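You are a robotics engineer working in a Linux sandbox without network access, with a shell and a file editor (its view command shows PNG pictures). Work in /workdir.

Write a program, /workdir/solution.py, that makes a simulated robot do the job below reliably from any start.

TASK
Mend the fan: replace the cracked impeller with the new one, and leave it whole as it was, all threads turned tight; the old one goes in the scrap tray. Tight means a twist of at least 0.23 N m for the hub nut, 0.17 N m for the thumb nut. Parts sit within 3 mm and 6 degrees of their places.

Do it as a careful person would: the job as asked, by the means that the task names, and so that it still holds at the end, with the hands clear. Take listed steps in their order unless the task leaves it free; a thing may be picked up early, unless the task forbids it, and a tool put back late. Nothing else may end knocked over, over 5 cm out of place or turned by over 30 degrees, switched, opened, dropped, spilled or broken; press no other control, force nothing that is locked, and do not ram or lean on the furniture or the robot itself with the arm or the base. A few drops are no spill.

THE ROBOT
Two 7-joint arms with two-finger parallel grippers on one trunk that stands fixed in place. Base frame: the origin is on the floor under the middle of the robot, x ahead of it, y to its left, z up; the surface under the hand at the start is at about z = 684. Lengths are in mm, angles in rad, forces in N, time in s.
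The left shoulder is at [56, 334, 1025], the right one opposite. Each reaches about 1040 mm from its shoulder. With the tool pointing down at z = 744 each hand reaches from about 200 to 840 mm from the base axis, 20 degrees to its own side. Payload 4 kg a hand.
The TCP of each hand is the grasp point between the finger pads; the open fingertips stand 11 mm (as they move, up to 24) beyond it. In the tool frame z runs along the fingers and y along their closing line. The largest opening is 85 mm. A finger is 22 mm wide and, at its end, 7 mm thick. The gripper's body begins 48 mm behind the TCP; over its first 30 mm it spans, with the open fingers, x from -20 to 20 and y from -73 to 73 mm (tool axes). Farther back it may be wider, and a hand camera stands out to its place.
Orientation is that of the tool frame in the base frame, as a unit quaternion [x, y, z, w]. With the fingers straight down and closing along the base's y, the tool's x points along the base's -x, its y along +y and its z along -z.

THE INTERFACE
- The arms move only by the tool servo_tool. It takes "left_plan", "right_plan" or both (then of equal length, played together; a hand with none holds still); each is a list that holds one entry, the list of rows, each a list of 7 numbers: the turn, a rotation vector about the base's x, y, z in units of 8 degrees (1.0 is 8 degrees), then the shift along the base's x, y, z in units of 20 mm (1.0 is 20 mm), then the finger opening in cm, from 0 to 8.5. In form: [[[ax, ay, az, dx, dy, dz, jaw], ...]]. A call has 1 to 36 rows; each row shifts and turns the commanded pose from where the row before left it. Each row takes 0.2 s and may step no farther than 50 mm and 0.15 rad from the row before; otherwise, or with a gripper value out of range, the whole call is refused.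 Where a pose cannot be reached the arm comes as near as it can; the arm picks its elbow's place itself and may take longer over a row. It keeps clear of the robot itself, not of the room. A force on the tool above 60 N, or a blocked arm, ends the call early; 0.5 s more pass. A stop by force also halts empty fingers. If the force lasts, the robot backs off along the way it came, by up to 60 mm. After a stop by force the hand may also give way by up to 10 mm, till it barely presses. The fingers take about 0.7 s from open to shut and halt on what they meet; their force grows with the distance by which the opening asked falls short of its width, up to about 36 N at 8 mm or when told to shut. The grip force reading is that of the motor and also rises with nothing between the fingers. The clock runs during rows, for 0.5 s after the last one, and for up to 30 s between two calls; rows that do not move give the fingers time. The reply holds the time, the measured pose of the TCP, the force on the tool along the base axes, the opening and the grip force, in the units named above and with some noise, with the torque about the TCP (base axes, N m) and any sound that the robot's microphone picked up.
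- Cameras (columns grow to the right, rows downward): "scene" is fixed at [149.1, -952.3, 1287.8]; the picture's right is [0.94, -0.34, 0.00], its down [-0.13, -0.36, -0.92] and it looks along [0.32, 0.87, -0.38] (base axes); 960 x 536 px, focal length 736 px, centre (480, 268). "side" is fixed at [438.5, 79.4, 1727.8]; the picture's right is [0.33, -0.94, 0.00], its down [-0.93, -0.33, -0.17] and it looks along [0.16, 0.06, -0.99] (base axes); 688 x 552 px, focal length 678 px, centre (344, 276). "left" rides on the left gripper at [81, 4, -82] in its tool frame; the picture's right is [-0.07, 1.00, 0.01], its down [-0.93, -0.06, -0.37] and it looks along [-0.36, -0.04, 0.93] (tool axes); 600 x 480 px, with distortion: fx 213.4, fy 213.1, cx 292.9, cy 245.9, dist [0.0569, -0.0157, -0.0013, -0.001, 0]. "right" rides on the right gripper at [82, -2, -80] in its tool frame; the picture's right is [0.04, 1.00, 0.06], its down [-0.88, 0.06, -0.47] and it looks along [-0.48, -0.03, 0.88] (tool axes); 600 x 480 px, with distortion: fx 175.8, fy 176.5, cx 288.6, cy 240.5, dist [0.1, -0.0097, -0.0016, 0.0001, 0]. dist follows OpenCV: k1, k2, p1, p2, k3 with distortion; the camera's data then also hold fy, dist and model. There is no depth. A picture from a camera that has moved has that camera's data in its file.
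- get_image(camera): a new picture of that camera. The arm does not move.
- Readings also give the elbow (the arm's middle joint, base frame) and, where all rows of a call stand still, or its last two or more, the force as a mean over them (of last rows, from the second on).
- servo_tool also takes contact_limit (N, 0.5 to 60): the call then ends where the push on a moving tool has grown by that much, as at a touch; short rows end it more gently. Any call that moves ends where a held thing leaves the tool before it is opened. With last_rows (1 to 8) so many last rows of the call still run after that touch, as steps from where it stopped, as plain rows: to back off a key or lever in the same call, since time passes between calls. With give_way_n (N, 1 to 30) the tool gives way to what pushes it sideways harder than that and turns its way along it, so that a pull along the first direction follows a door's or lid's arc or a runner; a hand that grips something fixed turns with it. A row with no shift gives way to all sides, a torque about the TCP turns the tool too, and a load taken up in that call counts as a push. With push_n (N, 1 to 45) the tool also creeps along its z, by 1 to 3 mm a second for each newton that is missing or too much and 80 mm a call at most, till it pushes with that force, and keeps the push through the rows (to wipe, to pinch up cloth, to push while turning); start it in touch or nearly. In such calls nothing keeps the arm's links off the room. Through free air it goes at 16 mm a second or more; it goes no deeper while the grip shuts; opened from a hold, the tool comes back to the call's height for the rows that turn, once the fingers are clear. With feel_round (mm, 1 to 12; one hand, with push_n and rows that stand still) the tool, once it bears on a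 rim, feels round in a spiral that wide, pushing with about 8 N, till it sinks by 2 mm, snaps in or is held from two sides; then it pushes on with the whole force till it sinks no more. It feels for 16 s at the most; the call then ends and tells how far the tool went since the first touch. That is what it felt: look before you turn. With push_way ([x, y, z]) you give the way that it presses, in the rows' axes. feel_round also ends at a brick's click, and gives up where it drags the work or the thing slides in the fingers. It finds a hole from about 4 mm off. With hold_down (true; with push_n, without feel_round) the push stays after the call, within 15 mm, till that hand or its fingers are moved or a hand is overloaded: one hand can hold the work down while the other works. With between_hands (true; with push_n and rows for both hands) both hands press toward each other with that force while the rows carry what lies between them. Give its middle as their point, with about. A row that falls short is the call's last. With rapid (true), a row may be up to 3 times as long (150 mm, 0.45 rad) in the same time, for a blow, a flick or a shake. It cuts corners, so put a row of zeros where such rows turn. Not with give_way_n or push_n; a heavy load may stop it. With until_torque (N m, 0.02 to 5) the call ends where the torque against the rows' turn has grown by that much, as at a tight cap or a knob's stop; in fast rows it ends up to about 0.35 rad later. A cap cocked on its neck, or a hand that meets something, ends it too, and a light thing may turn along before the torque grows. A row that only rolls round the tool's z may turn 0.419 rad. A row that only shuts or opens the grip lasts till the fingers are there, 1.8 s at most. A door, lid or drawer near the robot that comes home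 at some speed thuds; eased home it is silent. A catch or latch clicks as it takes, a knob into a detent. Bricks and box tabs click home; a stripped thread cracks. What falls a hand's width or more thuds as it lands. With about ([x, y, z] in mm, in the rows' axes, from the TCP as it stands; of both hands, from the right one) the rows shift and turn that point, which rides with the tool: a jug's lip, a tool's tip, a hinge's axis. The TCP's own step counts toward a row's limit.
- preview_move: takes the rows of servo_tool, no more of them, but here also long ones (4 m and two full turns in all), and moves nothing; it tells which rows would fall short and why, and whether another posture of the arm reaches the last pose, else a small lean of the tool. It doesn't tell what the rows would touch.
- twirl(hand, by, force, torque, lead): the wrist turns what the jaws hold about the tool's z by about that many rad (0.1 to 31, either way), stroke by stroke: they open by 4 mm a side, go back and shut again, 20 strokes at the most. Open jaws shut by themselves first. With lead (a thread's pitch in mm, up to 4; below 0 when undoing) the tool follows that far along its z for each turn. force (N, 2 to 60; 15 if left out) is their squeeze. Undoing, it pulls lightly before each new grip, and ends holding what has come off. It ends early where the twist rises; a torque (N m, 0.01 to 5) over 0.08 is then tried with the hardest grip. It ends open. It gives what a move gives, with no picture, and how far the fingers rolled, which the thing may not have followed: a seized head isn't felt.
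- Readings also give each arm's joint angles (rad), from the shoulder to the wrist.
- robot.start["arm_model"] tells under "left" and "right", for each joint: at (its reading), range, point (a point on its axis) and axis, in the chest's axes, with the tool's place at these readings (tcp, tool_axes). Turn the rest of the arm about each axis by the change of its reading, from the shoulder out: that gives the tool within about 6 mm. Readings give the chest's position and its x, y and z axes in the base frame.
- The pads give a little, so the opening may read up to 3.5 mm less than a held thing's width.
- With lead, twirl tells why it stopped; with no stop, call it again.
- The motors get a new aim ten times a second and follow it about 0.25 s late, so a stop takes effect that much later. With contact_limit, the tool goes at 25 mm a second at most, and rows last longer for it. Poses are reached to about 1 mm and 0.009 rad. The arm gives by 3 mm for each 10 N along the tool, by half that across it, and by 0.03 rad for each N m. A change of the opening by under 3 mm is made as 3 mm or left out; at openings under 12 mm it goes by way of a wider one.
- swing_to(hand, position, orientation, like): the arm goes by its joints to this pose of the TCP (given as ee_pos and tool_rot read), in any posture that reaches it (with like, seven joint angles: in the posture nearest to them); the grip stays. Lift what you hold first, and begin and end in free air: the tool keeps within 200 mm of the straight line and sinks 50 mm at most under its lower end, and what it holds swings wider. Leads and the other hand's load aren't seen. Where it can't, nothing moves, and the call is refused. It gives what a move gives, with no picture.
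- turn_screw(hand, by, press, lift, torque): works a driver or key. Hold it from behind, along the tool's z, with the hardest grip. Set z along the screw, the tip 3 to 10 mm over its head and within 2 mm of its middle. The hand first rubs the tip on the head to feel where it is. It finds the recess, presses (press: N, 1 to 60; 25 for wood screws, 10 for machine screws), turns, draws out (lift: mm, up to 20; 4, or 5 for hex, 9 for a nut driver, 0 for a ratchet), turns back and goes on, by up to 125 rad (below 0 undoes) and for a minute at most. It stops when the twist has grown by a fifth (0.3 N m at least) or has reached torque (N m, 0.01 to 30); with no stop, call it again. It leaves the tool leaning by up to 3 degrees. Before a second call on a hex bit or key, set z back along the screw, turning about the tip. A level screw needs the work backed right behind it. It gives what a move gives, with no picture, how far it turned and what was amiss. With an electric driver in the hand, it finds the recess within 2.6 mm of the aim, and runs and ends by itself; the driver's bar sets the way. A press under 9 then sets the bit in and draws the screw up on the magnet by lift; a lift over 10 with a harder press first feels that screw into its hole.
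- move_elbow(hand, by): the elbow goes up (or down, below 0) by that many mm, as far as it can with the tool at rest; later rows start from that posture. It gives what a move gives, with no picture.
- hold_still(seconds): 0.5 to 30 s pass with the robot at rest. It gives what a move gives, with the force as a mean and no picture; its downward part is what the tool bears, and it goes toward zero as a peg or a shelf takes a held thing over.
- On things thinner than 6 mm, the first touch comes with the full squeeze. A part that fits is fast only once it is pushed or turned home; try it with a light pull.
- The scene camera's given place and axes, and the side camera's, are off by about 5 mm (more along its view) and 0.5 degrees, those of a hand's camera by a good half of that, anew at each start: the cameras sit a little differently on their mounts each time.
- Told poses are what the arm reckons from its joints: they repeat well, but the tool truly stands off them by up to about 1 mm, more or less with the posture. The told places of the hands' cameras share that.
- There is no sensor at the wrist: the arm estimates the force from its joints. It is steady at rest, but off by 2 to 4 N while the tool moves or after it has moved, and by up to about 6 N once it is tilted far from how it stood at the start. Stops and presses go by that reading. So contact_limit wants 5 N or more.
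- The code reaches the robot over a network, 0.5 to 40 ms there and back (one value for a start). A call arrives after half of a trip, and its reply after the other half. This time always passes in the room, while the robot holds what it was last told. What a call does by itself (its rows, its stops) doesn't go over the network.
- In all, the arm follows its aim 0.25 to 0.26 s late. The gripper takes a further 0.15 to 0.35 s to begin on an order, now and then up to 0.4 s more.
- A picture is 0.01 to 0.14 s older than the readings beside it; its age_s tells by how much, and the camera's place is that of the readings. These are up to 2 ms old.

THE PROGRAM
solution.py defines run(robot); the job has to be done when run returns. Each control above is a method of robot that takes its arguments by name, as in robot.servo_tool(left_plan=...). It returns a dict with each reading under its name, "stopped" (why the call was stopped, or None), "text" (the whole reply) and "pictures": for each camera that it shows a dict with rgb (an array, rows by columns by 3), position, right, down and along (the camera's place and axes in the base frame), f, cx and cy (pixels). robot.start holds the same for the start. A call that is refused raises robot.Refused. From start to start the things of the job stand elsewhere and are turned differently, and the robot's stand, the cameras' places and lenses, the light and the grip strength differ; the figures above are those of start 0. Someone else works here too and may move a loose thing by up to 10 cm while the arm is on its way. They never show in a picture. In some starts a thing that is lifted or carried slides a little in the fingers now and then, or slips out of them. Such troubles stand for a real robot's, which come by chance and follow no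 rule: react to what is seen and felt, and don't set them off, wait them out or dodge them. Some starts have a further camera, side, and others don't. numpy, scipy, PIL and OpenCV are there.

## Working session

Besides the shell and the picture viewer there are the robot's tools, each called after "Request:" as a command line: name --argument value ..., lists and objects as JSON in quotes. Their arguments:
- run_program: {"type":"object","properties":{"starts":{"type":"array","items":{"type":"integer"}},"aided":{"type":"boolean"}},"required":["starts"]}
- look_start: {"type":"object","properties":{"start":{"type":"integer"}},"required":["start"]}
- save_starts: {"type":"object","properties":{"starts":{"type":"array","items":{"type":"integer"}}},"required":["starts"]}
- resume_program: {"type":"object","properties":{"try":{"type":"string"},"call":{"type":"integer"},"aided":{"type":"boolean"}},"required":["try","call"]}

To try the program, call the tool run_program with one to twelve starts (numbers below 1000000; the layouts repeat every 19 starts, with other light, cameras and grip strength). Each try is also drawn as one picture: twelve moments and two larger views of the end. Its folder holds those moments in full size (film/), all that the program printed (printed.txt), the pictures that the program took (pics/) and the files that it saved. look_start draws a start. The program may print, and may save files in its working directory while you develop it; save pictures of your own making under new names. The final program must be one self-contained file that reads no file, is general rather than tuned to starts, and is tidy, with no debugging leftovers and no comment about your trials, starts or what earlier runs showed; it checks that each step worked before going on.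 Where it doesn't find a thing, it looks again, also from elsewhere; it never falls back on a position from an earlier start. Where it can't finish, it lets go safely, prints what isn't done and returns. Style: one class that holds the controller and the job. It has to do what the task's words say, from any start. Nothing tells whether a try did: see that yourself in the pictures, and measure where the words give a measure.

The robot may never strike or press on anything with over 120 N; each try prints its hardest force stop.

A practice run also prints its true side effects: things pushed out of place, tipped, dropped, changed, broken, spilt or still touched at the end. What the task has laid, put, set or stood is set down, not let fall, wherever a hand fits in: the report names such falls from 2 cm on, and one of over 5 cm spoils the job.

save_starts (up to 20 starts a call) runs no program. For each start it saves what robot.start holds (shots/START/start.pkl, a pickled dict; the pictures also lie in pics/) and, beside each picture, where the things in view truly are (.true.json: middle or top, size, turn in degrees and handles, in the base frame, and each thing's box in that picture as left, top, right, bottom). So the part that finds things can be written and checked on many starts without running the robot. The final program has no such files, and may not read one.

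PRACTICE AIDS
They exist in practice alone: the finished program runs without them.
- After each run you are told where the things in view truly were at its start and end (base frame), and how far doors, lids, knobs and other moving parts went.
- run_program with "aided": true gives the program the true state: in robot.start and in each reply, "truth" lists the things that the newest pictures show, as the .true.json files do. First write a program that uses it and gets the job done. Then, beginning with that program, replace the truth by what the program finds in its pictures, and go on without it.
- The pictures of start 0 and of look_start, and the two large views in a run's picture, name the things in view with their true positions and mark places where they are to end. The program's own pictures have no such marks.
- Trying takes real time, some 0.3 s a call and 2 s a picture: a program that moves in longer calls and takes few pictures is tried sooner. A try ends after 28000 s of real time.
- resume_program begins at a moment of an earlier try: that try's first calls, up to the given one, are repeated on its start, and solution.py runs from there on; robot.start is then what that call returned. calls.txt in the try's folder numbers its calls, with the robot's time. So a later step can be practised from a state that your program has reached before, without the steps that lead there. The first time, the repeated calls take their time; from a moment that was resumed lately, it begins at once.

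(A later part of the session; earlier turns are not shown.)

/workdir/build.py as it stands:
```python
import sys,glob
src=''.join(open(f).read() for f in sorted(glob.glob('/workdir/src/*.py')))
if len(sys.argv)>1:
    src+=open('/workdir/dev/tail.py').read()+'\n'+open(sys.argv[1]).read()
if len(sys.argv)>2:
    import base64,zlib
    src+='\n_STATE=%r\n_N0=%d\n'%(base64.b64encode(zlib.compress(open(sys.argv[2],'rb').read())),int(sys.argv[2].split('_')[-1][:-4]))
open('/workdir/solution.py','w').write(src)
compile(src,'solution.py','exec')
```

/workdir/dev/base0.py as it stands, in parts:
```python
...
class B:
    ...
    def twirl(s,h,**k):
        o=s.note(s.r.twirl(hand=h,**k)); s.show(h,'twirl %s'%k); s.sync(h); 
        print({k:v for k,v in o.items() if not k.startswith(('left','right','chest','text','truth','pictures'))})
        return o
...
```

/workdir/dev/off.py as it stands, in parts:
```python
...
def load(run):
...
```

Request:
run_program --starts '[220,221,222,223,224,225,226,227,228,229,230,231]'

```text
start 220: the program ran to its end; ended at 1243 s after 661 calls; force stops 0; side effects: none; picture: runs/055_start220/film.png
truly, at the start (base frame, mm): new impeller middle [456.0, -267.0, 818.0], turned -45.0 degrees; finger guard middle [572.0, 52.0, 896.0], turned -93.0 degrees; hub nut middle [572.0, 52.0, 887.0], turned -93.0 degrees; thumb nut middle [576.0, 120.0, 887.0], turned -93.0 degrees; thumb nut middle [567.0, -17.0, 887.0], turned -93.0 degrees; front disc middle [572.0, 52.0, 903.0], turned -93.0 degrees; cracked impeller middle [573.0, 52.0, 865.0], turned -93.0 degrees; scrap tray top [664.0, 237.0, 808.0], turned -16.0 degrees; scrap tray middle [664.0, 237.0, 820.0], turned -16.0 degrees
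truly, at the end (base frame, mm): new impeller middle [571.0, 51.0, 865.0], turned 164.0 degrees; finger guard middle [572.0, 53.0, 896.0], turned -93.0 degrees; hub nut middle [572.0, 52.0, 887.0], turned 133.0 degrees; thumb nut middle [567.0, -17.0, 887.0], turned 127.0 degrees; front disc middle [572.0, 52.0, 903.0], turned -93.0 degrees; cracked impeller middle [665.0, 235.0, 822.0], turned -73.0 degrees; scrap tray top [664.0, 237.0, 808.0], turned -16.0 degrees
The fan is mended.

start 221: the program ran to its end; ended at 1192 s after 642 calls; force stops 0; side effects: none; picture: runs/055_start221/film.png
truly, at the start (base frame, mm): new impeller middle [426.0, -5.0, 757.0], turned -105.0 degrees; finger guard middle [563.0, -96.0, 827.0], turned -91.0 degrees; hub nut middle [563.0, -96.0, 819.0], turned -91.0 degrees; thumb nut middle [564.0, -34.0, 819.0], turned -91.0 degrees; thumb nut middle [562.0, -158.0, 819.0], turned -91.0 degrees; front disc middle [563.0, -96.0, 833.0], turned -91.0 degrees; cracked impeller middle [564.0, -96.0, 799.0], turned -91.0 degrees; scrap tray top [588.0, -281.0, 748.0], turned -126.0 degrees; scrap tray middle [588.0, -281.0, 759.0], turned -126.0 degrees
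truly, at the end (base frame, mm): new impeller middle [564.0, -96.0, 799.0], turned -142.0 degrees; finger guard middle [563.0, -95.0, 827.0], turned -91.0 degrees; hub nut middle [563.0, -96.0, 819.0], turned 30.0 degrees; thumb nut middle [564.0, -34.0, 819.0], turned 16.0 degrees; thumb nut middle [562.0, -158.0, 819.0], turned 17.0 degrees; front disc middle [563.0, -96.0, 833.0], turned -91.0 degrees; cracked impeller middle [589.0, -280.0, 761.0], turned -111.0 degrees; scrap tray top [589.0, -280.0, 748.0], turned -126.0 degrees; scrap tray middle [589.0, -280.0, 759.0], turned -126.0 degrees
The fan is mended.

start 222: the program ran to its end; ended at 1328 s after 695 calls; force stops 0; side effects: none; picture: runs/055_start222/film.png
truly, at the start (base frame, mm): new impeller middle [523.0, -357.0, 631.0], turned -128.0 degrees; finger guard middle [601.0, -1.0, 694.0], turned -91.0 degrees; hub nut middle [601.0, -1.0, 686.0], turned -91.0 degrees; thumb nut middle [603.0, 64.0, 687.0], turned -91.0 degrees; thumb nut middle [600.0, -67.0, 687.0], turned -91.0 degrees; front disc middle [601.0, -1.0, 699.0], turned -91.0 degrees; cracked impeller middle [602.0, -1.0, 669.0], turned -91.0 degrees; scrap tray top [541.0, 364.0, 623.0], turned -52.0 degrees; scrap tray middle [541.0, 364.0, 632.0], turned -52.0 degrees
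truly, at the end (base frame, mm): new impeller middle [601.0, -1.0, 669.0], turned 63.0 degrees; finger guard middle [602.0, 0.0, 694.0], turned -91.0 degrees; hub nut middle [601.0, -1.0, 686.0], turned -119.0 degrees; thumb nut middle [600.0, -67.0, 687.0], turned -124.0 degrees; front disc middle [601.0, -1.0, 699.0], turned -91.0 degrees; cracked impeller middle [543.0, 368.0, 634.0], turned -56.0 degrees; scrap tray top [541.0, 364.0, 623.0], turned -52.0 degrees; scrap tray middle [541.0, 364.0, 632.0], turned -52.0 degrees
The fan is mended.

start 223: the program ran to its end; ended at 1306 s after 706 calls; force stops 0; side effects: none; picture: runs/055_start223/film.png
truly, at the start (base frame, mm): new impeller middle [568.0, 248.0, 815.0], turned -24.0 degrees; finger guard middle [543.0, 88.0, 889.0], turned -84.0 degrees; hub nut middle [543.0, 88.0, 881.0], turned -84.0 degrees; thumb nut middle [536.0, 157.0, 881.0], turned -84.0 degrees; thumb nut middle [551.0, 19.0, 881.0], turned -84.0 degrees; front disc middle [543.0, 88.0, 896.0], turned -84.0 degrees; cracked impeller middle [544.0, 88.0, 859.0], turned -84.0 degrees; scrap tray top [678.0, -232.0, 806.0], turned -70.0 degrees; scrap tray middle [678.0, -232.0, 817.0], turned -70.0 degrees
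truly, at the end (base frame, mm): new impeller middle [544.0, 87.0, 859.0], turned -134.0 degrees; finger guard middle [544.0, 89.0, 889.0], turned -84.0 degrees; hub nut middle [543.0, 88.0, 881.0], turned 175.0 degrees; thumb nut middle [551.0, 19.0, 881.0], turned 168.0 degrees; front disc middle [543.0, 88.0, 896.0], turned -84.0 degrees; cracked impeller middle [683.0, -233.0, 819.0], turned 165.0 degrees; scrap tray top [678.0, -232.0, 806.0], turned -70.0 degrees
The fan is mended.

start 224: the program ran to its end; ended at 1118 s after 623 calls; force stops 0; side effects: none; picture: runs/055_start224/film.png
truly, at the start (base frame, mm): new impeller middle [627.0, -147.0, 666.0], turned 52.0 degrees; finger guard middle [589.0, 109.0, 733.0], turned -86.0 degrees; thumb nut middle [585.0, 175.0, 725.0], turned -86.0 degrees; thumb nut middle [594.0, 43.0, 725.0], turned -86.0 degrees; front disc middle [589.0, 109.0, 739.0], turned -86.0 degrees; scrap tray top [603.0, 328.0, 658.0], turned -114.0 degrees; scrap tray middle [603.0, 328.0, 667.0], turned -114.0 degrees; leaflet middle [831.0, 62.0, 771.0], turned -79.0 degrees
truly, at the end (base frame, mm): new impeller middle [590.0, 108.0, 706.0], turned -137.0 degrees; finger guard middle [590.0, 110.0, 733.0], turned -86.0 degrees; thumb nut middle [594.0, 43.0, 725.0], turned 162.0 degrees; front disc middle [589.0, 109.0, 739.0], turned -86.0 degrees; cracked impeller middle [602.0, 329.0, 669.0], turned -63.0 degrees; scrap tray top [603.0, 328.0, 658.0], turned -114.0 degrees; scrap tray middle [603.0, 328.0, 667.0], turned -114.0 degrees
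The fan is mended.

start 225: the program ran to its end; ended at 1452 s after 780 calls; force stops 0; side effects: none; picture: runs/055_start225/film.png
truly, at the start (base frame, mm): new impeller middle [577.0, 214.0, 702.0], turned 94.0 degrees; finger guard middle [614.0, 36.0, 766.0], turned -91.0 degrees; hub nut middle [614.0, 36.0, 759.0], turned -91.0 degrees; thumb nut middle [615.0, 99.0, 759.0], turned -91.0 degrees; thumb nut middle [614.0, -27.0, 759.0], turned -91.0 degrees; front disc middle [614.0, 36.0, 772.0], turned -91.0 degrees; cracked impeller middle [615.0, 36.0, 740.0], turned -91.0 degrees; scrap tray top [455.0, -137.0, 694.0], turned -73.0 degrees; scrap tray middle [455.0, -137.0, 703.0], turned -73.0 degrees
truly, at the end (base frame, mm): new impeller middle [613.0, 36.0, 740.0], turned 64.0 degrees; finger guard middle [614.0, 37.0, 766.0], turned -90.0 degrees; hub nut middle [614.0, 36.0, 759.0], turned -51.0 degrees; thumb nut middle [614.0, -27.0, 759.0], turned -60.0 degrees; front disc middle [614.0, 36.0, 772.0], turned -91.0 degrees; cracked impeller middle [455.0, -138.0, 705.0], turned -110.0 degrees; scrap tray top [455.0, -137.0, 694.0], turned -73.0 degrees
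Trouble when trying to fit the front disc: the front disc did not go onto its seat
Trouble when trying to fit the front disc: the front disc did not go onto its seat
The fan is mended.

start 226: the program ran to its end; ended at 1555 s after 835 calls; force stops 0; side effects: none; picture: runs/055_start226/film.png
truly, at the start (base frame, mm): new impeller middle [526.0, 390.0, 752.0], turned -120.0 degrees; finger guard middle [570.0, 93.0, 820.0], turned -84.0 degrees; hub nut middle [570.0, 93.0, 812.0], turned -84.0 degrees; thumb nut middle [563.0, 160.0, 812.0], turned -84.0 degrees; thumb nut middle [577.0, 26.0, 812.0], turned -84.0 degrees; front disc middle [570.0, 93.0, 826.0], turned -84.0 degrees; cracked impeller middle [571.0, 93.0, 793.0], turned -84.0 degrees; scrap tray top [600.0, -147.0, 744.0], turned -127.0 degrees; scrap tray middle [600.0, -147.0, 754.0], turned -127.0 degrees; leaflet middle [790.0, 90.0, 863.0], turned -87.0 degrees
truly, at the end (base frame, mm): new impeller middle [571.0, 92.0, 793.0], turned -135.0 degrees; finger guard middle [571.0, 94.0, 820.0], turned -84.0 degrees; hub nut middle [570.0, 93.0, 812.0], turned -48.0 degrees; thumb nut middle [577.0, 26.0, 812.0], turned 170.0 degrees; front disc middle [570.0, 93.0, 826.0], turned -84.0 degrees; cracked impeller middle [600.0, -145.0, 755.0], turned 116.0 degrees; scrap tray top [600.0, -147.0, 744.0], turned -127.0 degrees
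Trouble when trying to fit the thumb nut: the thumb nut did not go onto its seat
Trouble when trying to fit the thumb nut: the left arm was stopped: stopped in row 4 (left hand): the held thing left the tool; the commanded pose is now the measured one
Trouble when trying to fit the thumb nut: the left arm was stopped: stopped in row 1 (left hand): the held thing left the tool; the commanded pose is now the measured one
The fan is mended.

start 227: the program ran to its end; ended at 1154 s after 641 calls; force stops 0; side effects: none; picture: runs/055_start227/film.png
truly, at the start (base frame, mm): new impeller middle [505.0, 27.0, 668.0], turned -177.0 degrees; finger guard middle [459.0, -130.0, 733.0], turned -97.0 degrees; hub nut middle [459.0, -130.0, 725.0], turned -97.0 degrees; thumb nut middle [451.0, -197.0, 726.0], turned -97.0 degrees; front disc middle [459.0, -130.0, 739.0], turned -97.0 degrees; cracked impeller middle [460.0, -131.0, 707.0], turned -97.0 degrees; scrap tray top [345.0, -426.0, 661.0], turned -40.0 degrees; scrap tray middle [345.0, -426.0, 670.0], turned -40.0 degrees
truly, at the end (base frame, mm): new impeller middle [459.0, -131.0, 707.0], turned 160.0 degrees; finger guard middle [460.0, -130.0, 733.0], turned -97.0 degrees; hub nut middle [459.0, -130.0, 725.0], turned -86.0 degrees; thumb nut middle [467.0, -64.0, 726.0], turned 121.0 degrees; thumb nut middle [451.0, -197.0, 726.0], turned 140.0 degrees; front disc middle [459.0, -130.0, 739.0], turned -97.0 degrees; cracked impeller middle [346.0, -427.0, 672.0], turned -141.0 degrees; scrap tray top [345.0, -426.0, 661.0], turned -40.0 degrees; scrap tray middle [345.0, -426.0, 670.0], turned -40.0 degrees
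The fan is mended.

start 228: the program ran to its end; ended at 1447 s after 761 calls; force stops 0; side effects: none; picture: runs/055_start228/film.png
truly, at the start (base frame, mm): new impeller middle [509.0, 305.0, 695.0], turned 135.0 degrees; finger guard middle [647.0, 120.0, 760.0], turned -87.0 degrees; hub nut middle [647.0, 120.0, 752.0], turned -87.0 degrees; thumb nut middle [643.0, 183.0, 753.0], turned -87.0 degrees; thumb nut middle [650.0, 56.0, 753.0], turned -87.0 degrees; front disc middle [647.0, 120.0, 766.0], turned -87.0 degrees; cracked impeller middle [648.0, 120.0, 734.0], turned -87.0 degrees; scrap tray top [656.0, -84.0, 687.0], turned -53.0 degrees; scrap tray middle [656.0, -84.0, 697.0], turned -53.0 degrees
truly, at the end (base frame, mm): new impeller middle [646.0, 120.0, 734.0], turned 61.0 degrees; finger guard middle [647.0, 121.0, 760.0], turned -87.0 degrees; hub nut middle [647.0, 120.0, 752.0], turned -148.0 degrees; thumb nut middle [643.0, 183.0, 753.0], turned -153.0 degrees; thumb nut middle [650.0, 56.0, 753.0], turned -141.0 degrees; front disc middle [647.0, 120.0, 766.0], turned -87.0 degrees; cracked impeller middle [663.0, -81.0, 699.0], turned 168.0 degrees; scrap tray top [656.0, -84.0, 687.0], turned -53.0 degrees
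The fan is mended.

start 229: the program ran to its end; ended at 1386 s after 732 calls; force stops 0; side effects: none; picture: runs/055_start229/film.png
truly, at the start (base frame, mm): new impeller middle [369.0, -304.0, 660.0], turned -65.0 degrees; finger guard middle [518.0, 3.0, 724.0], turned -90.0 degrees; hub nut middle [518.0, 3.0, 717.0], turned -90.0 degrees; thumb nut middle [518.0, 67.0, 717.0], turned -90.0 degrees; thumb nut middle [518.0, -60.0, 717.0], turned -90.0 degrees; front disc middle [518.0, 3.0, 730.0], turned -90.0 degrees; cracked impeller middle [519.0, 3.0, 699.0], turned -90.0 degrees; scrap tray top [510.0, 270.0, 653.0], turned -107.0 degrees; scrap tray middle [510.0, 270.0, 662.0], turned -107.0 degrees; leaflet middle [811.0, 106.0, 763.0], turned -91.0 degrees
truly, at the end (base frame, mm): new impeller middle [517.0, 3.0, 699.0], turned 116.0 degrees; finger guard middle [519.0, 4.0, 724.0], turned -90.0 degrees; hub nut middle [518.0, 3.0, 717.0], turned -23.0 degrees; thumb nut middle [518.0, -60.0, 717.0], turned -53.0 degrees; front disc middle [518.0, 3.0, 730.0], turned -90.0 degrees; cracked impeller middle [511.0, 272.0, 664.0], turned -63.0 degrees; scrap tray top [510.0, 270.0, 653.0], turned -107.0 degrees; scrap tray middle [510.0, 270.0, 662.0], turned -107.0 degrees
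The fan is mended.

start 230: the program ran to its end; ended at 1321 s after 680 calls; force stops 0; side effects: none; picture: runs/055_start230/film.png
truly, at the start (base frame, mm): new impeller middle [421.0, -267.0, 839.0], turned 73.0 degrees; finger guard middle [537.0, 30.0, 914.0], turned -87.0 degrees; hub nut middle [537.0, 30.0, 905.0], turned -87.0 degrees; thumb nut middle [533.0, 103.0, 905.0], turned -87.0 degrees; thumb nut middle [540.0, -44.0, 905.0], turned -87.0 degrees; front disc middle [537.0, 30.0, 920.0], turned -87.0 degrees; cracked impeller middle [538.0, 30.0, 884.0], turned -87.0 degrees; scrap tray top [469.0, 262.0, 830.0], turned 131.0 degrees; scrap tray middle [469.0, 262.0, 841.0], turned 131.0 degrees
truly, at the end (base frame, mm): new impeller middle [537.0, 28.0, 884.0], turned 171.0 degrees; finger guard middle [536.0, 31.0, 914.0], turned -87.0 degrees; hub nut middle [537.0, 30.0, 905.0], turned 149.0 degrees; thumb nut middle [533.0, 103.0, 905.0], turned 124.0 degrees; thumb nut middle [540.0, -44.0, 905.0], turned 143.0 degrees; front disc middle [537.0, 30.0, 920.0], turned -87.0 degrees; cracked impeller middle [470.0, 263.0, 843.0], turned -65.0 degrees; scrap tray top [469.0, 262.0, 830.0], turned 131.0 degrees; scrap tray middle [469.0, 262.0, 841.0], turned 131.0 degrees
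The fan is mended.

start 231: the program ran to its end; ended at 1230 s after 649 calls; force stops 0; side effects: none; picture: runs/055_start231/film.png
truly, at the start (base frame, mm): new impeller middle [478.0, 146.0, 865.0], turned 162.0 degrees; finger guard middle [556.0, -148.0, 944.0], turned -96.0 degrees; thumb nut middle [564.0, -78.0, 935.0], turned -96.0 degrees; thumb nut middle [549.0, -217.0, 935.0], turned -96.0 degrees; front disc middle [556.0, -148.0, 950.0], turned -96.0 degrees; cracked impeller middle [557.0, -148.0, 912.0], turned -96.0 degrees; scrap tray top [506.0, -431.0, 855.0], turned -85.0 degrees; scrap tray middle [506.0, -431.0, 867.0], turned -85.0 degrees
truly, at the end (base frame, mm): new impeller middle [556.0, -148.0, 912.0], turned 110.0 degrees; finger guard middle [557.0, -147.0, 943.0], turned -96.0 degrees; thumb nut middle [564.0, -78.0, 935.0], turned 16.0 degrees; thumb nut middle [549.0, -217.0, 935.0], turned 5.0 degrees; front disc middle [556.0, -148.0, 950.0], turned -96.0 degrees; cracked impeller middle [505.0, -432.0, 869.0], turned -129.0 degrees; scrap tray top [506.0, -431.0, 855.0], turned -85.0 degrees; scrap tray middle [506.0, -431.0, 867.0], turned -85.0 degrees
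The fan is mended.
```

View /workdir/runs/055_start226/film.png

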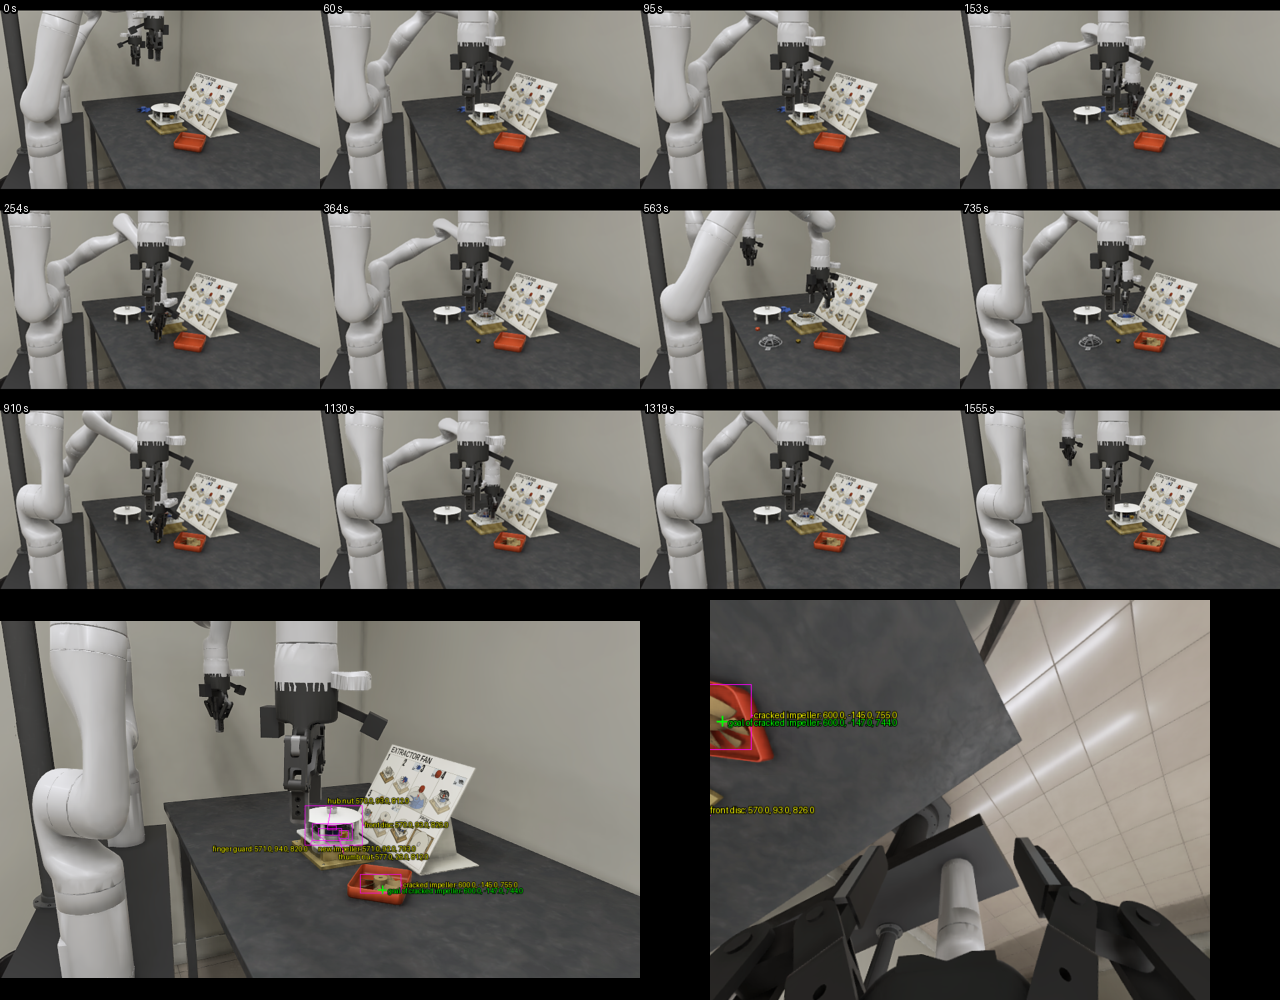

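```bash
cd /workdir && cp solution.py /tmp/solution_054.py && cp -r src /tmp/src_054 && grep -n "twirl\|get_image" runs/055_start226/calls.txt | tail -40 | tr '\n' ';'; echo; cat src/0_head.py src/1_motion.py
```

```text
213:213 404.1 s get_image;233:233 433.5 s get_image;283:283 563.0 s get_image;286:286 564.9 s get_image;290:290 574.1 s get_image;312:312 617.6 s get_image;315:315 619.9 s get_image;319:319 624.6 s get_image;323:323 631.5 s get_image;327:327 636.2 s get_image;346:346 668.4 s get_image;350:350 676.3 s get_image;353:353 678.7 s get_image;377:377 713.1 s get_image;381:381 716.2 s get_image;434:434 855.1 s twirl;446:446 869.7 s get_image;449:449 871.9 s get_image;472:472 901.5 s get_image;475:475 904.1 s get_image;478:478 906.6 s get_image;531:531 1014.4 s get_image;534:534 1016.9 s get_image;609:609 1184.1 s twirl;621:621 1199.8 s get_image;624:624 1202.0 s get_image;642:642 1228.2 s get_image;646:646 1232.0 s get_image;662:662 1257.3 s get_image;665:665 1259.6 s get_image;681:681 1290.8 s get_image;684:684 1293.1 s get_image;699:699 1313.2 s get_image;702:702 1315.5 s get_image;771:771 1468.0 s twirl;783:783 1483.0 s get_image;786:786 1484.8 s get_image;789:789 1488.6 s get_image;793:793 1493.3 s get_image;796:796 1496.8 s get_image;
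"""Mends an extractor fan: strips it, swaps its impeller and builds it up again.

Lengths are in mm and angles in rad. The fingers point straight down, so a pose of a hand is a
position and a yaw. The position of a part is the middle of its foot.
"""
from contextlib import suppress
from types import SimpleNamespace as Record

import cv2
import numpy as np
from scipy import ndimage
from scipy.optimize import least_squares
from scipy.spatial.transform import Rotation

# The proportions of the parts, for a front disc 150 wide whose knob ends 125 above the table.
# Widths and heights are scaled to the fan that is found.
#   rings: round edges as (radius, height, 1 if the part lies inside the edge else -1)
#   likeness: least share of its outline that has to show for the part to count as found
#   marks, spokes: count, angle, half width and (radius, height) points of what shows its yaw
#   grip: width of the round boss it is held by, and height of the fingertips over its foot
#   seat: height of its foot over the table when fitted; perch: top of the pin it goes onto
#   thread: height at which a nut's thread takes; torque: twist it is tightened to, in N m
#   fenced: how much higher the fingers have to hold it where the guard stands close beside it
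DISC = dict(
    colour="white", radius=75.0, height=77.5, rings=[(75.0, 55.4, 1)], likeness=0.6,
    marks=(4, np.pi / 4, 5.5, [(62.2, 4.0), (62.2, 10.0), (62.2, 16.0)]),
    grip=(27.4, 63.5), seat=47.6, perch=58.6)
GUARD = dict(
    colour="grey", radius=77.0, height=36.5, likeness=0.4,
    rings=[(49.7, 3.5, 1), (44.5, 2.0, -1), (12.0, 36.5, 1)],
    marks=(2, 0.0, 10.1, [(55.0, 3.0), (59.0, 3.0), (72.0, 3.0)]),
    spokes=(8, np.pi / 8, 1.8, [(22.0, 24.0), (30.0, 21.0), (38.0, 16.0)]),
    grip=(24.0, 26.5), seat=62.0, perch=78.0)
THUMB_NUT = dict(
    colour="brass", radius=10.6, height=13.6, rings=[(10.6, 13.0, 1)], likeness=0.7,
    grip=(21.4, 2.0), seat=65.5, perch=78.0, thread=72.0, torque=0.27, fenced=3.5)
HUB_NUT = dict(
    colour="red", radius=11.4, height=15.0, rings=[(11.4, 10.0, 1)], likeness=0.7,
    grip=(22.7, 2.5), seat=64.9, perch=74.0, thread=71.0, torque=0.34)
IMPELLER = dict(
    radius=43.0, height=23.7, rings=[(43.0, 8.0, 1)], likeness=0.45,
    marks=(7, 0.175, 10.0, [(30.0, 8.0), (36.0, 8.0)]), grip=(29.0, 16.5), seat=41.1, perch=74.0)
TRAY = dict(colour="red", radius=84.0, height=27.4, sides=(114.0, 128.0), floor=3.3, likeness=0.45)
HOUSING = (((98, 72), 15), ((79, 68), 48), ((77, 50), 79))  # tiers as (half sides, height)
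STUD_RADIUS = 65.8  # from the fan's axis to each stud
PITCH = 1.1  # of the threads

GREYS = {"white": 1.5, "grey": 0.7}  # contrast, in units of the table's brightness
HUES = {"red": (1, 23), "brass": (43, 19), "brown": (40, 18), "blue": (217, 32)}  # middle, spread
LOOKALIKES = ({"red"}, {"brass", "brown"}, {"white", "grey"})
TRIM_DOUBT = (5.0, 5.0, 5.0, 0.7, 0.7, 0.1)  # of a hand camera's place (mm) and turn (0.01 rad)
CELL = 4.0  # of the maps of the table

SIDES = {"left": 1, "right": -1}
SHOULDER = np.array([60.0, 330.0, 1025.0])
WRIST_HEIGHT = 310.0  # over the TCP
WRIST_REACH = 724.0  # farthest that the wrist gets from the shoulder
WRIST_FOLD = 265.0  # nearest that it gets, as seen from above
MIRRORED = -0.15  # a second joint below this has the shoulder in its cramped, mirrored posture
TRUNK_CLEARANCE = 220.0  # least x of a hand
TIPPING_SPAN = 538.0  # distance from the shoulder at which a hand can lean both ways
HALF_STROKE = 2.7  # how far the wrist turns to either side of its middle
SPRINGINESS = 0.95  # how much deeper to aim for each N that the arm is to press with

PULLING_POSTURES = ((0.0, 0, 0.0), (0.65, 0, 0.0), (0.8, -150, 0.3))  # lean, elbow's rise, twist
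JIGGLES = ((1.4, 0.02), (0.7, 0.04), (1.8, 0.025), (2.3, 0.03), (1.2, 0.05), (2.8, 0.04))  # mm, rad
TRIES = 6  # for each step of the job


def up(height):
    """A vector along z."""
    return np.array([0.0, 0.0, height])


def heading(angle):
    """The level unit vector at an angle from x."""
    return np.stack([np.cos(angle), np.sin(angle), np.zeros_like(angle)], -1)


def wrap(angle, period=2 * np.pi):
    """An angle brought within half a period of zero."""
    return (angle + period / 2) % period - period / 2


def apart(a, b):
    """Distance as seen from above."""
    return np.linalg.norm(np.asarray(a)[..., :2] - np.asarray(b)[..., :2], axis=-1)


def at_height(point, height):
    """A point moved straight up or down to a height."""
    return np.array([point[0], point[1], height])


def pointing_down(yaw, pitch=0.0):
    """The tool's axes at a yaw, leaning by a pitch."""
    return Rotation.from_euler("ZY", [yaw, pitch]).as_matrix() @ np.diag([-1.0, 1.0, -1.0])


def fingertip(opening):
    """How far the fingertips stand beyond the TCP at this opening."""
    return np.sqrt(57.15 ** 2 - (opening / 2 - 5.2) ** 2) - 32.95


def grid(centre, half, cell):
    """A level square of points; its first index runs along x and its second along y."""
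    steps = np.arange(-int(half / cell), int(half / cell) + 1) * cell
    x, y = np.meshgrid(steps, steps, indexing="ij")
    return np.stack([x, y, np.zeros_like(x)], -1) + centre


def peak(places, score):
    """The place of a grid that has the highest score, and that score."""
    best = np.unravel_index(score.argmax(), score.shape)
    return places[best], score[best]


def require(condition, complaint):
    """Breaks off the present step unless a condition holds."""
    if not condition:
        raise RuntimeError(complaint)


class FanRepair:
    """The controller of both arms, and the job."""

    def __init__(self, robot):
        self.robot = robot
        self.reply = robot.start
        self.arms = [Record(name=name, side=side, shoulder=SHOULDER * [1, side, 1], pitch=0.0,
                            jaw=85.0, trim=np.zeros(6), casts=[]) for name, side in SIDES.items()]
        for self.arm in self.arms:
            self.adopt_pose()
        self.disc = self.new_part("front disc", DISC)
        self.guard = self.new_part("guard", GUARD)
        self.thumb_nuts = [self.new_part("thumb nut", THUMB_NUT) for _ in range(2)]
        self.hub_nut = self.new_part("hub nut", HUB_NUT)
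        self.old = self.new_part("cracked impeller", dict(IMPELLER, colour="brown", likeness=0.3))
        self.new = self.new_part("new impeller", dict(IMPELLER, colour="blue"), "table")
        self.tray = self.new_part("scrap tray", TRAY, "table")
        self.parts = [self.disc, self.guard, *self.thumb_nuts, self.hub_nut, self.old, self.new,
                      self.tray]
        self.held = None
        self.last_sound = ""
        self.fan = self.worker = self.relay = None
        self.fan_yaw = -np.pi / 2
        self.table = None
        self.wide = self.tall = 1.0

    @staticmethod
    def new_part(name, shape, where="fan"):
        """A part's shape and what is known of it; it is on the fan, on the table or in a hand."""
        state = dict(pos=None, home=None, arm=None, yaw=0.0, offset=None, turn=0.0, marks=None,
                     thread=None, wound=0.0, fenced=0.0, fallen=False, tilted=False,
                     shows_bore=False)
        return Record(name=name, where=where, **{**state, **shape})

    # ---- readings ----

    def read(self, key):
        """The latest reading of the working arm."""
        return np.array(self.reply[f"{self.arm.name}_{key}"], float)

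    def tool_axes(self):
        """The tool's measured axes, as columns."""
        return Rotation.from_quat(self.read("tool_rot")).as_matrix()

    def tool_yaw(self):
        """The measured yaw, counted on through whole turns as the wrist is wound."""
        axes = self.tool_axes()
        rough = self.easy_yaw(self.read("ee_pos")) - self.arm.side * self.read("joint angles")[6]
        return rough + wrap(np.arctan2(-axes[0, 1], axes[1, 1]) - rough)

    def adopt_pose(self):
        """Takes the measured pose for the commanded one, as the robot does after some stops."""
        arm = self.arm
        arm.aim, arm.yaw = self.read("ee_pos"), self.tool_yaw()
        wanted = pointing_down(arm.yaw, arm.pitch)
        arm.lean = Rotation.from_matrix(wanted @ self.tool_axes().T).as_rotvec()

    # ---- reach ----

    @staticmethod
    def slack(arm, points):
        """How much farther the arm could stretch with its TCP at these points."""
        return WRIST_REACH - np.linalg.norm(points + up(WRIST_HEIGHT) - arm.shoulder, axis=-1)

    def within_reach(self, pos):
        """The nearest point at the same height that the working arm can reach."""
        pos = np.maximum(pos, [TRUNK_CLEARANCE, -np.inf, -np.inf])
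        out = pos + up(WRIST_HEIGHT) - self.arm.shoulder
        span = np.hypot(out[0], out[1])
        allowed = np.clip(span, WRIST_FOLD, np.sqrt(WRIST_REACH ** 2 - out[2] ** 2))
        return pos + at_height(out, 0.0) * (allowed / span - 1)

    def above(self, pos, height):
        """The point over a position at a height, or as high as the working arm gets there."""
        rise = np.sqrt(max(WRIST_REACH ** 2 - apart(pos, self.arm.shoulder) ** 2, 0.0))
        return at_height(pos, max(pos[2], min(height, SHOULDER[2] + rise - WRIST_HEIGHT)))

    def easy_yaw(self, pos):
        """The yaw that leaves the wrist in the middle of its range at this position."""
        out = pos - self.arm.shoulder
        return np.pi + np.arctan2(out[1], out[0])

    # ---- motion ----

    def play(self, rows, **options):
        """Plays rows of (turn, shift) and tells why they were cut short, if they were."""
        arm = self.arm
        plan = [[*map(float, np.degrees(turn) / 8), *map(float, shift / 20), float(arm.jaw / 10)]
                for turn, shift in rows]
        for first in range(0, len(plan), 36):
            self.reply = self.robot.servo_tool(
                **{f"{arm.name}_plan": [plan[first:first + 36]]}, **options)
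            self.last_sound = self.reply.get("heard") or self.last_sound
            if self.reply["stopped"]:
                return self.reply["stopped"]
            if "out of reach" in self.reply["text"]:
                self.adopt_pose()
                raise RuntimeError(f"a pose is out of the {arm.name} arm's reach")
        return None

    def move(self, pos=None, yaw=None, step=40.0, rest=0, **options):
        """Goes straight to a pose. A stop is an error unless the options ask for one."""
        arm = self.arm
        pos = arm.aim if pos is None else pos
        yaw = arm.yaw if yaw is None else yaw
        start, shift, turn = arm.aim, (pos - arm.aim).round(3), yaw - arm.yaw
        turn_step = 0.4 if not shift[:2].any() and abs(shift[2]) < 1.2 * abs(turn) else 0.14
        count = int(np.ceil(max(np.linalg.norm(shift) / step, abs(turn) / turn_step, 1)))
        leans = int(np.ceil(np.linalg.norm(arm.lean) / 0.06))
        rows = [(arm.lean / leans, up(0)) for _ in range(leans)]
        rows += [(up(turn / count), shift / count)] * count + [(up(0), up(0))] * rest
        arm.aim, arm.yaw, arm.lean = pos, yaw, np.zeros(3)
        stop = self.play(rows, **options)
        if stop and "on the row's line" in self.reply["text"] and shift.any() and not turn:
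            arm.aim = start + shift * ((self.read("ee_pos") - start) @ shift) / (shift @ shift)
        elif stop:
            self.adopt_pose()
        require(options or not stop, f"the {arm.name} arm was stopped: {stop}")
        return stop

    def follow(self, points, twists=0.0):
        """Goes through points that lie close together, at the present yaw plus these twists."""
        twists = np.broadcast_to(twists, len(points))
        rows = zip(map(up, np.diff(twists, prepend=0)), np.diff([self.arm.aim, *points], axis=0))
        self.arm.aim, self.arm.yaw = points[-1], self.arm.yaw + twists[-1]
        stop = self.play(list(rows))
        if stop:
            self.adopt_pose()
        require(not stop, f"the {self.arm.name} arm was stopped: {stop}")

    def settle(self, pos, yaw, play=0.35):
        """Goes to a pose and works off what the arm falls short of it."""
        self.move(pos, yaw)
        for gain in (0.9, 0.6, 0.5, 0.5):
            miss, twist = at_height(pos - self.read("ee_pos"), 0.0), yaw - self.tool_yaw()
            tilt = np.linalg.norm(self.tool_axes()[:, 2] - pointing_down(yaw, self.arm.pitch)[:, 2])
            if max(np.linalg.norm(miss), 65 * abs(twist), 35 * tilt) < play:
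                break
            self.adopt_pose()
            self.move(self.arm.aim + gain * miss, self.arm.yaw + gain * twist)
        self.arm.aim, self.arm.yaw = at_height(pos, self.read("ee_pos")[2]), yaw

    def pitch_to(self, pitch):
        """Leans the hand about its TCP, with the wrist toward the robot."""
        self.arm.pitch = pitch
        self.adopt_pose()
        self.move()

    def swing_home(self, height):
        """Swings the arm to a place before its shoulder, with elbow up and wrist in mid range."""
        arm, joints = self.arm, abs(self.read("joint angles"))
        joints[::2] = 0.2 * arm.side, 0.0, 0.0, 0.0
        self.reply = self.robot.swing_to(
            hand=arm.name, position=[430.0, arm.side * 270.0, float(height)], like=joints.tolist(),
            orientation=Rotation.from_matrix(pointing_down(np.pi)).as_quat().tolist())
        arm.pitch = 0.0
        self.adopt_pose()
        require(not self.reply["stopped"], f"the {arm.name} arm was stopped on its way")

    def shift_elbow(self, rise):
        """Raises or lowers the elbow with the tool at rest."""
        if rise:
            self.reply = self.robot.move_elbow(hand=self.arm.name, by=rise)

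    def touch(self, height, force=6.0):
        """Sinks slowly to a height, or till the tool meets something; tells whether it did.

        The force reading drifts, so a touch counts only if it is felt twice at one place.
        """
        felt = np.inf
        while self.move(at_height(self.arm.aim, height), step=2.0, contact_limit=force):
            if self.read("ee_pos")[2] > felt - 1:
                return True
            felt = self.read("ee_pos")[2]
        return False

    def set_jaw(self, opening):
        """Drives the fingers to an opening and gives the one that they reach."""
        self.arm.jaw = opening
        self.move()
        return float(self.read("width"))
```

```bash
cd /workdir && cat > dev/probe_twist.py <<'EOF'
import numpy as np
def run(robot):
    s = robot.start
    print("before:", s["stopped"])
    hand = min(("left", "right"), key=lambda h: s[h + "_ee_pos"][2])
    def go(rows, **k):
        return robot.servo_tool(**{hand + "_plan": [rows]}, **k)
    def nuts():
        out = {}
        for cam in (hand, "scene"):
            for t in robot.get_image(camera=cam)["truth"]:
                if "nut" in str(t.get("name")):
                    out[tuple(np.round(t["middle"]))] = {k: v for k, v in t.items() if k in ("name", "middle") or "turn" in k}
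        return list(out.values())
    print(nuts())
    w = s[hand + "_width"] / 10
    r = go([[0, 0, 0, 0, 0, 0, w]] * 3)
    zero = r[hand + "_moment"][2]
    r = go([[0, 0, 0, 0, 0, 0, 0]] * 3)
    print("shut", r[hand + "_width"], round(r[hand + "_moment"][2] - zero, 3))
    for i in range(12):
        r = go([[0, 0, -0.04, 0, 0, 0, 0]] + [[0, 0, 0, 0, 0, 0, 0]] * 4)
        m = r[hand + "_moment"][2] - zero
        print("deg", round(0.32 * (i + 1), 2), "twist", round(m, 3))
        if abs(m) > 0.3:
            break
    go([[0, 0, 0, 0, 0, 0, w]] * 3)
    print(nuts())
EOF
cp dev/probe_twist.py solution.py
```

```text
(no output)
```

Request:
resume_program --try "055_start226" --call 771 --aided true

```text
start 226: the program crashed; ended at 1468 s after 1 calls; force stops 0; side effects: the hand isn't clear of fan nut; picture: runs/056_start226/film.png
truly, at the start (base frame, mm): new impeller middle [526.0, 390.0, 752.0], turned -120.0 degrees; finger guard middle [570.0, 93.0, 820.0], turned -84.0 degrees; hub nut middle [570.0, 93.0, 812.0], turned -84.0 degrees; thumb nut middle [563.0, 160.0, 812.0], turned -84.0 degrees; thumb nut middle [577.0, 26.0, 812.0], turned -84.0 degrees; front disc middle [570.0, 93.0, 826.0], turned -84.0 degrees; cracked impeller middle [571.0, 93.0, 793.0], turned -84.0 degrees; scrap tray top [600.0, -147.0, 744.0], turned -127.0 degrees; scrap tray middle [600.0, -147.0, 754.0], turned -127.0 degrees; leaflet middle [790.0, 90.0, 863.0], turned -87.0 degrees
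truly, at the end (base frame, mm): new impeller middle [571.0, 92.0, 793.0], turned -135.0 degrees; finger guard middle [571.0, 94.0, 820.0], turned -84.0 degrees; hub nut middle [570.0, 93.0, 812.0], turned -48.0 degrees; thumb nut middle [563.0, 160.0, 812.0], turned -58.0 degrees; thumb nut middle [577.0, 26.0, 812.0], turned 170.0 degrees; front disc middle [400.0, 252.0, 779.0], turned -58.0 degrees; cracked impeller middle [600.0, -145.0, 755.0], turned 116.0 degrees; scrap tray top [600.0, -147.0, 744.0], turned -127.0 degrees; leaflet middle [790.0, 90.0, 863.0], turned -87.0 degrees; scrap tray middle [600.0, -147.0, 754.0], turned -127.0 degrees
before: the twist at the wrist rose to the torque asked for
Traceback (most recent call last):
  File "solution.py", line 15, in run
    print(nuts())
          ~~~~^^
  File "solution.py", line 13, in nuts
    out[tuple(np.round(t["middle"]))] = {k: v for k, v in t.items() if k in ("name", "middle") or "turn" in k}
                       ~^^^^^^^^^^
KeyError: 'middle'
```

Request:
resume_program --try "055_start226" --call 434 --aided true

```text
start 226: the program crashed; ended at 855 s after 1 calls; force stops 0; side effects: the hand isn't clear of fan nose; picture: runs/057_start226/film.png
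truly, at the start (base frame, mm): new impeller middle [526.0, 390.0, 752.0], turned -120.0 degrees; finger guard middle [570.0, 93.0, 820.0], turned -84.0 degrees; hub nut middle [570.0, 93.0, 812.0], turned -84.0 degrees; thumb nut middle [563.0, 160.0, 812.0], turned -84.0 degrees; thumb nut middle [577.0, 26.0, 812.0], turned -84.0 degrees; front disc middle [570.0, 93.0, 826.0], turned -84.0 degrees; cracked impeller middle [571.0, 93.0, 793.0], turned -84.0 degrees; scrap tray top [600.0, -147.0, 744.0], turned -127.0 degrees; scrap tray middle [600.0, -147.0, 754.0], turned -127.0 degrees; leaflet middle [790.0, 90.0, 863.0], turned -87.0 degrees
truly, at the end (base frame, mm): new impeller middle [571.0, 92.0, 793.0], turned -135.0 degrees; finger guard middle [357.0, -52.0, 758.0], turned -111.0 degrees; hub nut middle [570.0, 93.0, 812.0], turned -48.0 degrees; thumb nut middle [564.0, 276.0, 747.0], turned 89.0 degrees; thumb nut middle [473.0, -89.0, 747.0], turned 75.0 degrees; front disc middle [400.0, 252.0, 779.0], turned -58.0 degrees; cracked impeller middle [600.0, -145.0, 755.0], turned 116.0 degrees; scrap tray top [600.0, -147.0, 744.0], turned -127.0 degrees; leaflet middle [790.0, 90.0, 863.0], turned -87.0 degrees; scrap tray middle [600.0, -147.0, 754.0], turned -127.0 degrees
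before: the twist at the wrist rose to the torque asked for
Traceback (most recent call last):
  File "solution.py", line 15, in run
    print(nuts())
          ~~~~^^
  File "solution.py", line 13, in nuts
    out[tuple(np.round(t["middle"]))] = {k: v for k, v in t.items() if k in ("name", "middle") or "turn" in k}
                       ~^^^^^^^^^^
KeyError: 'middle'
```

```bash
cd /workdir && python3 build.py && cmp solution.py /tmp/solution_054.py && echo restored
```

```text
restored
```

```bash
cd /workdir && cat > dev/probe_twist.py <<'EOF'
import numpy as np
def run(robot):
    s = robot.start
    hand = min(("left", "right"), key=lambda h: s[h + "_ee_pos"][2])
    def go(rows, **k):
        return robot.servo_tool(**{hand + "_plan": [rows]}, **k)
    w = s[hand + "_width"] / 10
    r = go([[0, 0, 0, 0, 0, 0, w]] * 3)
    zero = r[hand + "_moment"][2]
    r = go([[0, 0, 0, 0, 0, 0, 0]] * 3)
    print("shut", r[hand + "_width"], round(r[hand + "_moment"][2] - zero, 3))
    out = []
    for i in range(14):
        r = go([[0, 0, -0.04, 0, 0, 0, 0]] + [[0, 0, 0, 0, 0, 0, 0]] * 4)
        m = r[hand + "_moment"][2] - zero
        out.append((round(0.32 * (i + 1), 2), round(m, 3)))
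        if abs(m) > 0.27:
            break
    print("(deg, twist):", out)
    go([[0, 0, 0, 0, 0, 0, w]] * 3)
EOF
cp dev/probe_twist.py solution.py
```

```text
(no output)
```

Request:
resume_program --try "055_start226" --call 771

```text
start 226: the program ran to its end; ended at 1495 s after 17 calls; force stops 0; side effects: the hand isn't clear of fan nut; picture: runs/058_start226/film.png
truly, at the start (base frame, mm): new impeller middle [526.0, 390.0, 752.0], turned -120.0 degrees; finger guard middle [570.0, 93.0, 820.0], turned -84.0 degrees; hub nut middle [570.0, 93.0, 812.0], turned -84.0 degrees; thumb nut middle [563.0, 160.0, 812.0], turned -84.0 degrees; thumb nut middle [577.0, 26.0, 812.0], turned -84.0 degrees; front disc middle [570.0, 93.0, 826.0], turned -84.0 degrees; cracked impeller middle [571.0, 93.0, 793.0], turned -84.0 degrees; scrap tray top [600.0, -147.0, 744.0], turned -127.0 degrees; scrap tray middle [600.0, -147.0, 754.0], turned -127.0 degrees; leaflet middle [790.0, 90.0, 863.0], turned -87.0 degrees
truly, at the end (base frame, mm): new impeller middle [571.0, 92.0, 793.0], turned -135.0 degrees; finger guard middle [571.0, 94.0, 820.0], turned -84.0 degrees; hub nut middle [570.0, 93.0, 812.0], turned -48.0 degrees; thumb nut middle [563.0, 160.0, 812.0], turned -58.0 degrees; thumb nut middle [577.0, 26.0, 812.0], turned 170.0 degrees; front disc middle [400.0, 252.0, 779.0], turned -58.0 degrees; cracked impeller middle [600.0, -145.0, 755.0], turned 116.0 degrees; scrap tray top [600.0, -147.0, 744.0], turned -127.0 degrees; leaflet middle [790.0, 90.0, 863.0], turned -87.0 degrees; scrap tray middle [600.0, -147.0, 754.0], turned -127.0 degrees
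shut 22.4 0.13
(deg, twist): [(0.32, 0.26), (0.64, 0.12), (0.96, 0.17), (1.28, -0.05), (1.6, -0.07), (1.92, -0.12), (2.24, -0.1), (2.56, -0.08), (2.88, -0.16), (3.2, 0.11), (3.52, 0.18), (3.84, 0.27), (4.16, 0.26), (4.48, -0.15)]
```

Request:
resume_program --try "055_start226" --call 434

```text
start 226: the program ran to its end; ended at 881 s after 17 calls; force stops 0; side effects: the hand isn't clear of fan nose; picture: runs/059_start226/film.png
truly, at the start (base frame, mm): new impeller middle [526.0, 390.0, 752.0], turned -120.0 degrees; finger guard middle [570.0, 93.0, 820.0], turned -84.0 degrees; hub nut middle [570.0, 93.0, 812.0], turned -84.0 degrees; thumb nut middle [563.0, 160.0, 812.0], turned -84.0 degrees; thumb nut middle [577.0, 26.0, 812.0], turned -84.0 degrees; front disc middle [570.0, 93.0, 826.0], turned -84.0 degrees; cracked impeller middle [571.0, 93.0, 793.0], turned -84.0 degrees; scrap tray top [600.0, -147.0, 744.0], turned -127.0 degrees; scrap tray middle [600.0, -147.0, 754.0], turned -127.0 degrees; leaflet middle [790.0, 90.0, 863.0], turned -87.0 degrees
truly, at the end (base frame, mm): new impeller middle [571.0, 92.0, 793.0], turned -135.0 degrees; finger guard middle [357.0, -52.0, 758.0], turned -111.0 degrees; hub nut middle [570.0, 93.0, 812.0], turned -48.0 degrees; thumb nut middle [564.0, 276.0, 747.0], turned 89.0 degrees; thumb nut middle [473.0, -89.0, 747.0], turned 75.0 degrees; front disc middle [400.0, 252.0, 779.0], turned -58.0 degrees; cracked impeller middle [600.0, -145.0, 755.0], turned 116.0 degrees; scrap tray top [600.0, -147.0, 744.0], turned -127.0 degrees; leaflet middle [790.0, 90.0, 863.0], turned -87.0 degrees; scrap tray middle [600.0, -147.0, 754.0], turned -127.0 degrees
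shut 23.0 -0.25
(deg, twist): [(0.32, -0.1), (0.64, 0.21), (0.96, 0.02), (1.28, -0.13), (1.6, -0.01), (1.92, 0.1), (2.24, -0.09), (2.56, 0.13), (2.88, 0.13), (3.2, 0.15), (3.52, -0.14), (3.84, -0.17), (4.16, 0.0), (4.48, -0.05)]
```

```bash
cd /workdir && python3 build.py && cmp solution.py /tmp/solution_054.py && echo restored
```

```text
restored
```

```bash
cd /workdir && f=$(ls shots/*/pics/*scene.true.json | head -1); python3 -c "
import json,sys
d=json.load(open('$f')); print(type(d)); print(json.dumps(d)[:600])"; sed -n '425,436p;762,773p' runs/055_start226/calls.txt | tr '\n' ';'
```

```text
<class 'dict'>
{"time_s": 0.0, "things": [{"name": "new impeller", "centre": [509.0, 305.0, 695.0], "size": [83.0, 81.0, 23.0], "yaw": 135.0, "tilt": 0, "foot_top_z": [684.0, 706.0], "box": [418, 290, 461, 312]}, {"name": "finger guard", "centre": [647.0, 120.0, 760.0], "size": [149.0, 96.0, 35.0], "yaw": -87.0, "tilt": 0, "foot_top_z": [743.0, 777.0], "box": [516, 298, 571, 322]}, {"name": "thumb nut", "centre": [643.0, 183.0, 753.0], "size": [20.0, 20.0, 13.0], "yaw": -87.0, "tilt": 0, "foot_top_z": [746.0, 759.0]}, {"name": "thumb nut", "centre": [650.0, 56.0, 753.0], "size": [20.0, 20.0, 13.0], "yaw": -8
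425 818.5 s servo_tool;426 819.7 s servo_tool;427 824.7 s servo_tool;428 826.0 s servo_tool;429 830.9 s servo_tool;430 832.1 s servo_tool;431 838.8 s servo_tool;432 839.8 s servo_tool;433 841.8 s servo_tool;434 855.1 s twirl;435 856.1 s servo_tool;436 857.4 s servo_tool;762 1439.2 s servo_tool;763 1444.0 s servo_tool;764 1444.8 s servo_tool;765 1445.7 s servo_tool;766 1451.7 s servo_tool;767 1452.9 s servo_tool;768 1453.6 s servo_tool;769 1455.1 s servo_tool;770 1455.9 s servo_tool;771 1468.0 s twirl;772 1468.9 s servo_tool;773 1470.1 s servo_tool;
```

```bash
cd /workdir && cat > dev/probe_twist.py <<'EOF'
import numpy as np
from scipy.spatial.transform import Rotation as R
def run(robot):
    s = robot.start
    hand = min(("left", "right"), key=lambda h: s[h + "_ee_pos"][2])
    p0 = np.array(s[hand + "_ee_pos"]); q0 = R.from_quat(s[hand + "_tool_rot"])
    w = s[hand + "_width"] / 10
    def nut():
        for cam in (hand, "scene"):
            for t in robot.get_image(camera=cam)["truth"]:
                if "nut" in t["name"] and np.hypot(*(np.array(t["centre"]) - p0)[:2]) < 10:
                    return t["yaw"], t["centre"][2]
    print("at first", nut())
    for torque in (0.1, 0.17, 0.23, 0.27, 0.34, 0.45):
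        r = robot.twirl(hand=hand, by=0.8, force=20, torque=torque, lead=1.1)
        print(torque, r["stopped"], nut(), r.get("heard"))
        turn = (q0 * R.from_quat(r[hand + "_tool_rot"]).inv()).as_rotvec()
        shift = p0 - r[hand + "_ee_pos"]
        robot.servo_tool(**{hand + "_plan": [[[*map(float, np.degrees(turn) / 8 / 16), *map(float, shift / 20 / 16), w]] * 16]})
EOF
cp dev/probe_twist.py solution.py
```

```text
(no output)
```

Request:
resume_program --try "055_start226" --call 770 --aided true

```text
start 226: the program ran to its end; ended at 1547 s after 26 calls; force stops 0; side effects: the hand isn't clear of fan guard; picture: runs/060_start226/film.png
truly, at the start (base frame, mm): new impeller middle [526.0, 390.0, 752.0], turned -120.0 degrees; finger guard middle [570.0, 93.0, 820.0], turned -84.0 degrees; hub nut middle [570.0, 93.0, 812.0], turned -84.0 degrees; thumb nut middle [563.0, 160.0, 812.0], turned -84.0 degrees; thumb nut middle [577.0, 26.0, 812.0], turned -84.0 degrees; front disc middle [570.0, 93.0, 826.0], turned -84.0 degrees; cracked impeller middle [571.0, 93.0, 793.0], turned -84.0 degrees; scrap tray top [600.0, -147.0, 744.0], turned -127.0 degrees; scrap tray middle [600.0, -147.0, 754.0], turned -127.0 degrees; leaflet middle [790.0, 90.0, 863.0], turned -87.0 degrees
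truly, at the end (base frame, mm): new impeller middle [571.0, 92.0, 793.0], turned -135.0 degrees; finger guard middle [571.0, 93.0, 820.0], turned -84.0 degrees; hub nut middle [570.0, 93.0, 812.0], turned -48.0 degrees; thumb nut middle [631.0, 253.0, 747.0], turned 26.0 degrees; thumb nut middle [577.0, 26.0, 812.0], turned 172.0 degrees; front disc middle [400.0, 252.0, 779.0], turned -58.0 degrees; cracked impeller middle [600.0, -145.0, 755.0], turned 116.0 degrees; scrap tray top [600.0, -147.0, 744.0], turned -127.0 degrees; leaflet middle [790.0, 90.0, 863.0], turned -87.0 degrees; scrap tray middle [600.0, -147.0, 754.0], turned -127.0 degrees
at first None
0.1 the twist at the wrist rose to the torque asked for None None
0.17 the twist at the wrist rose to the torque asked for None None
0.23 the twist at the wrist rose to the torque asked for None None
0.27 None None None
0.34 the twist at the wrist rose to the torque asked for None None
0.45 None None None
```

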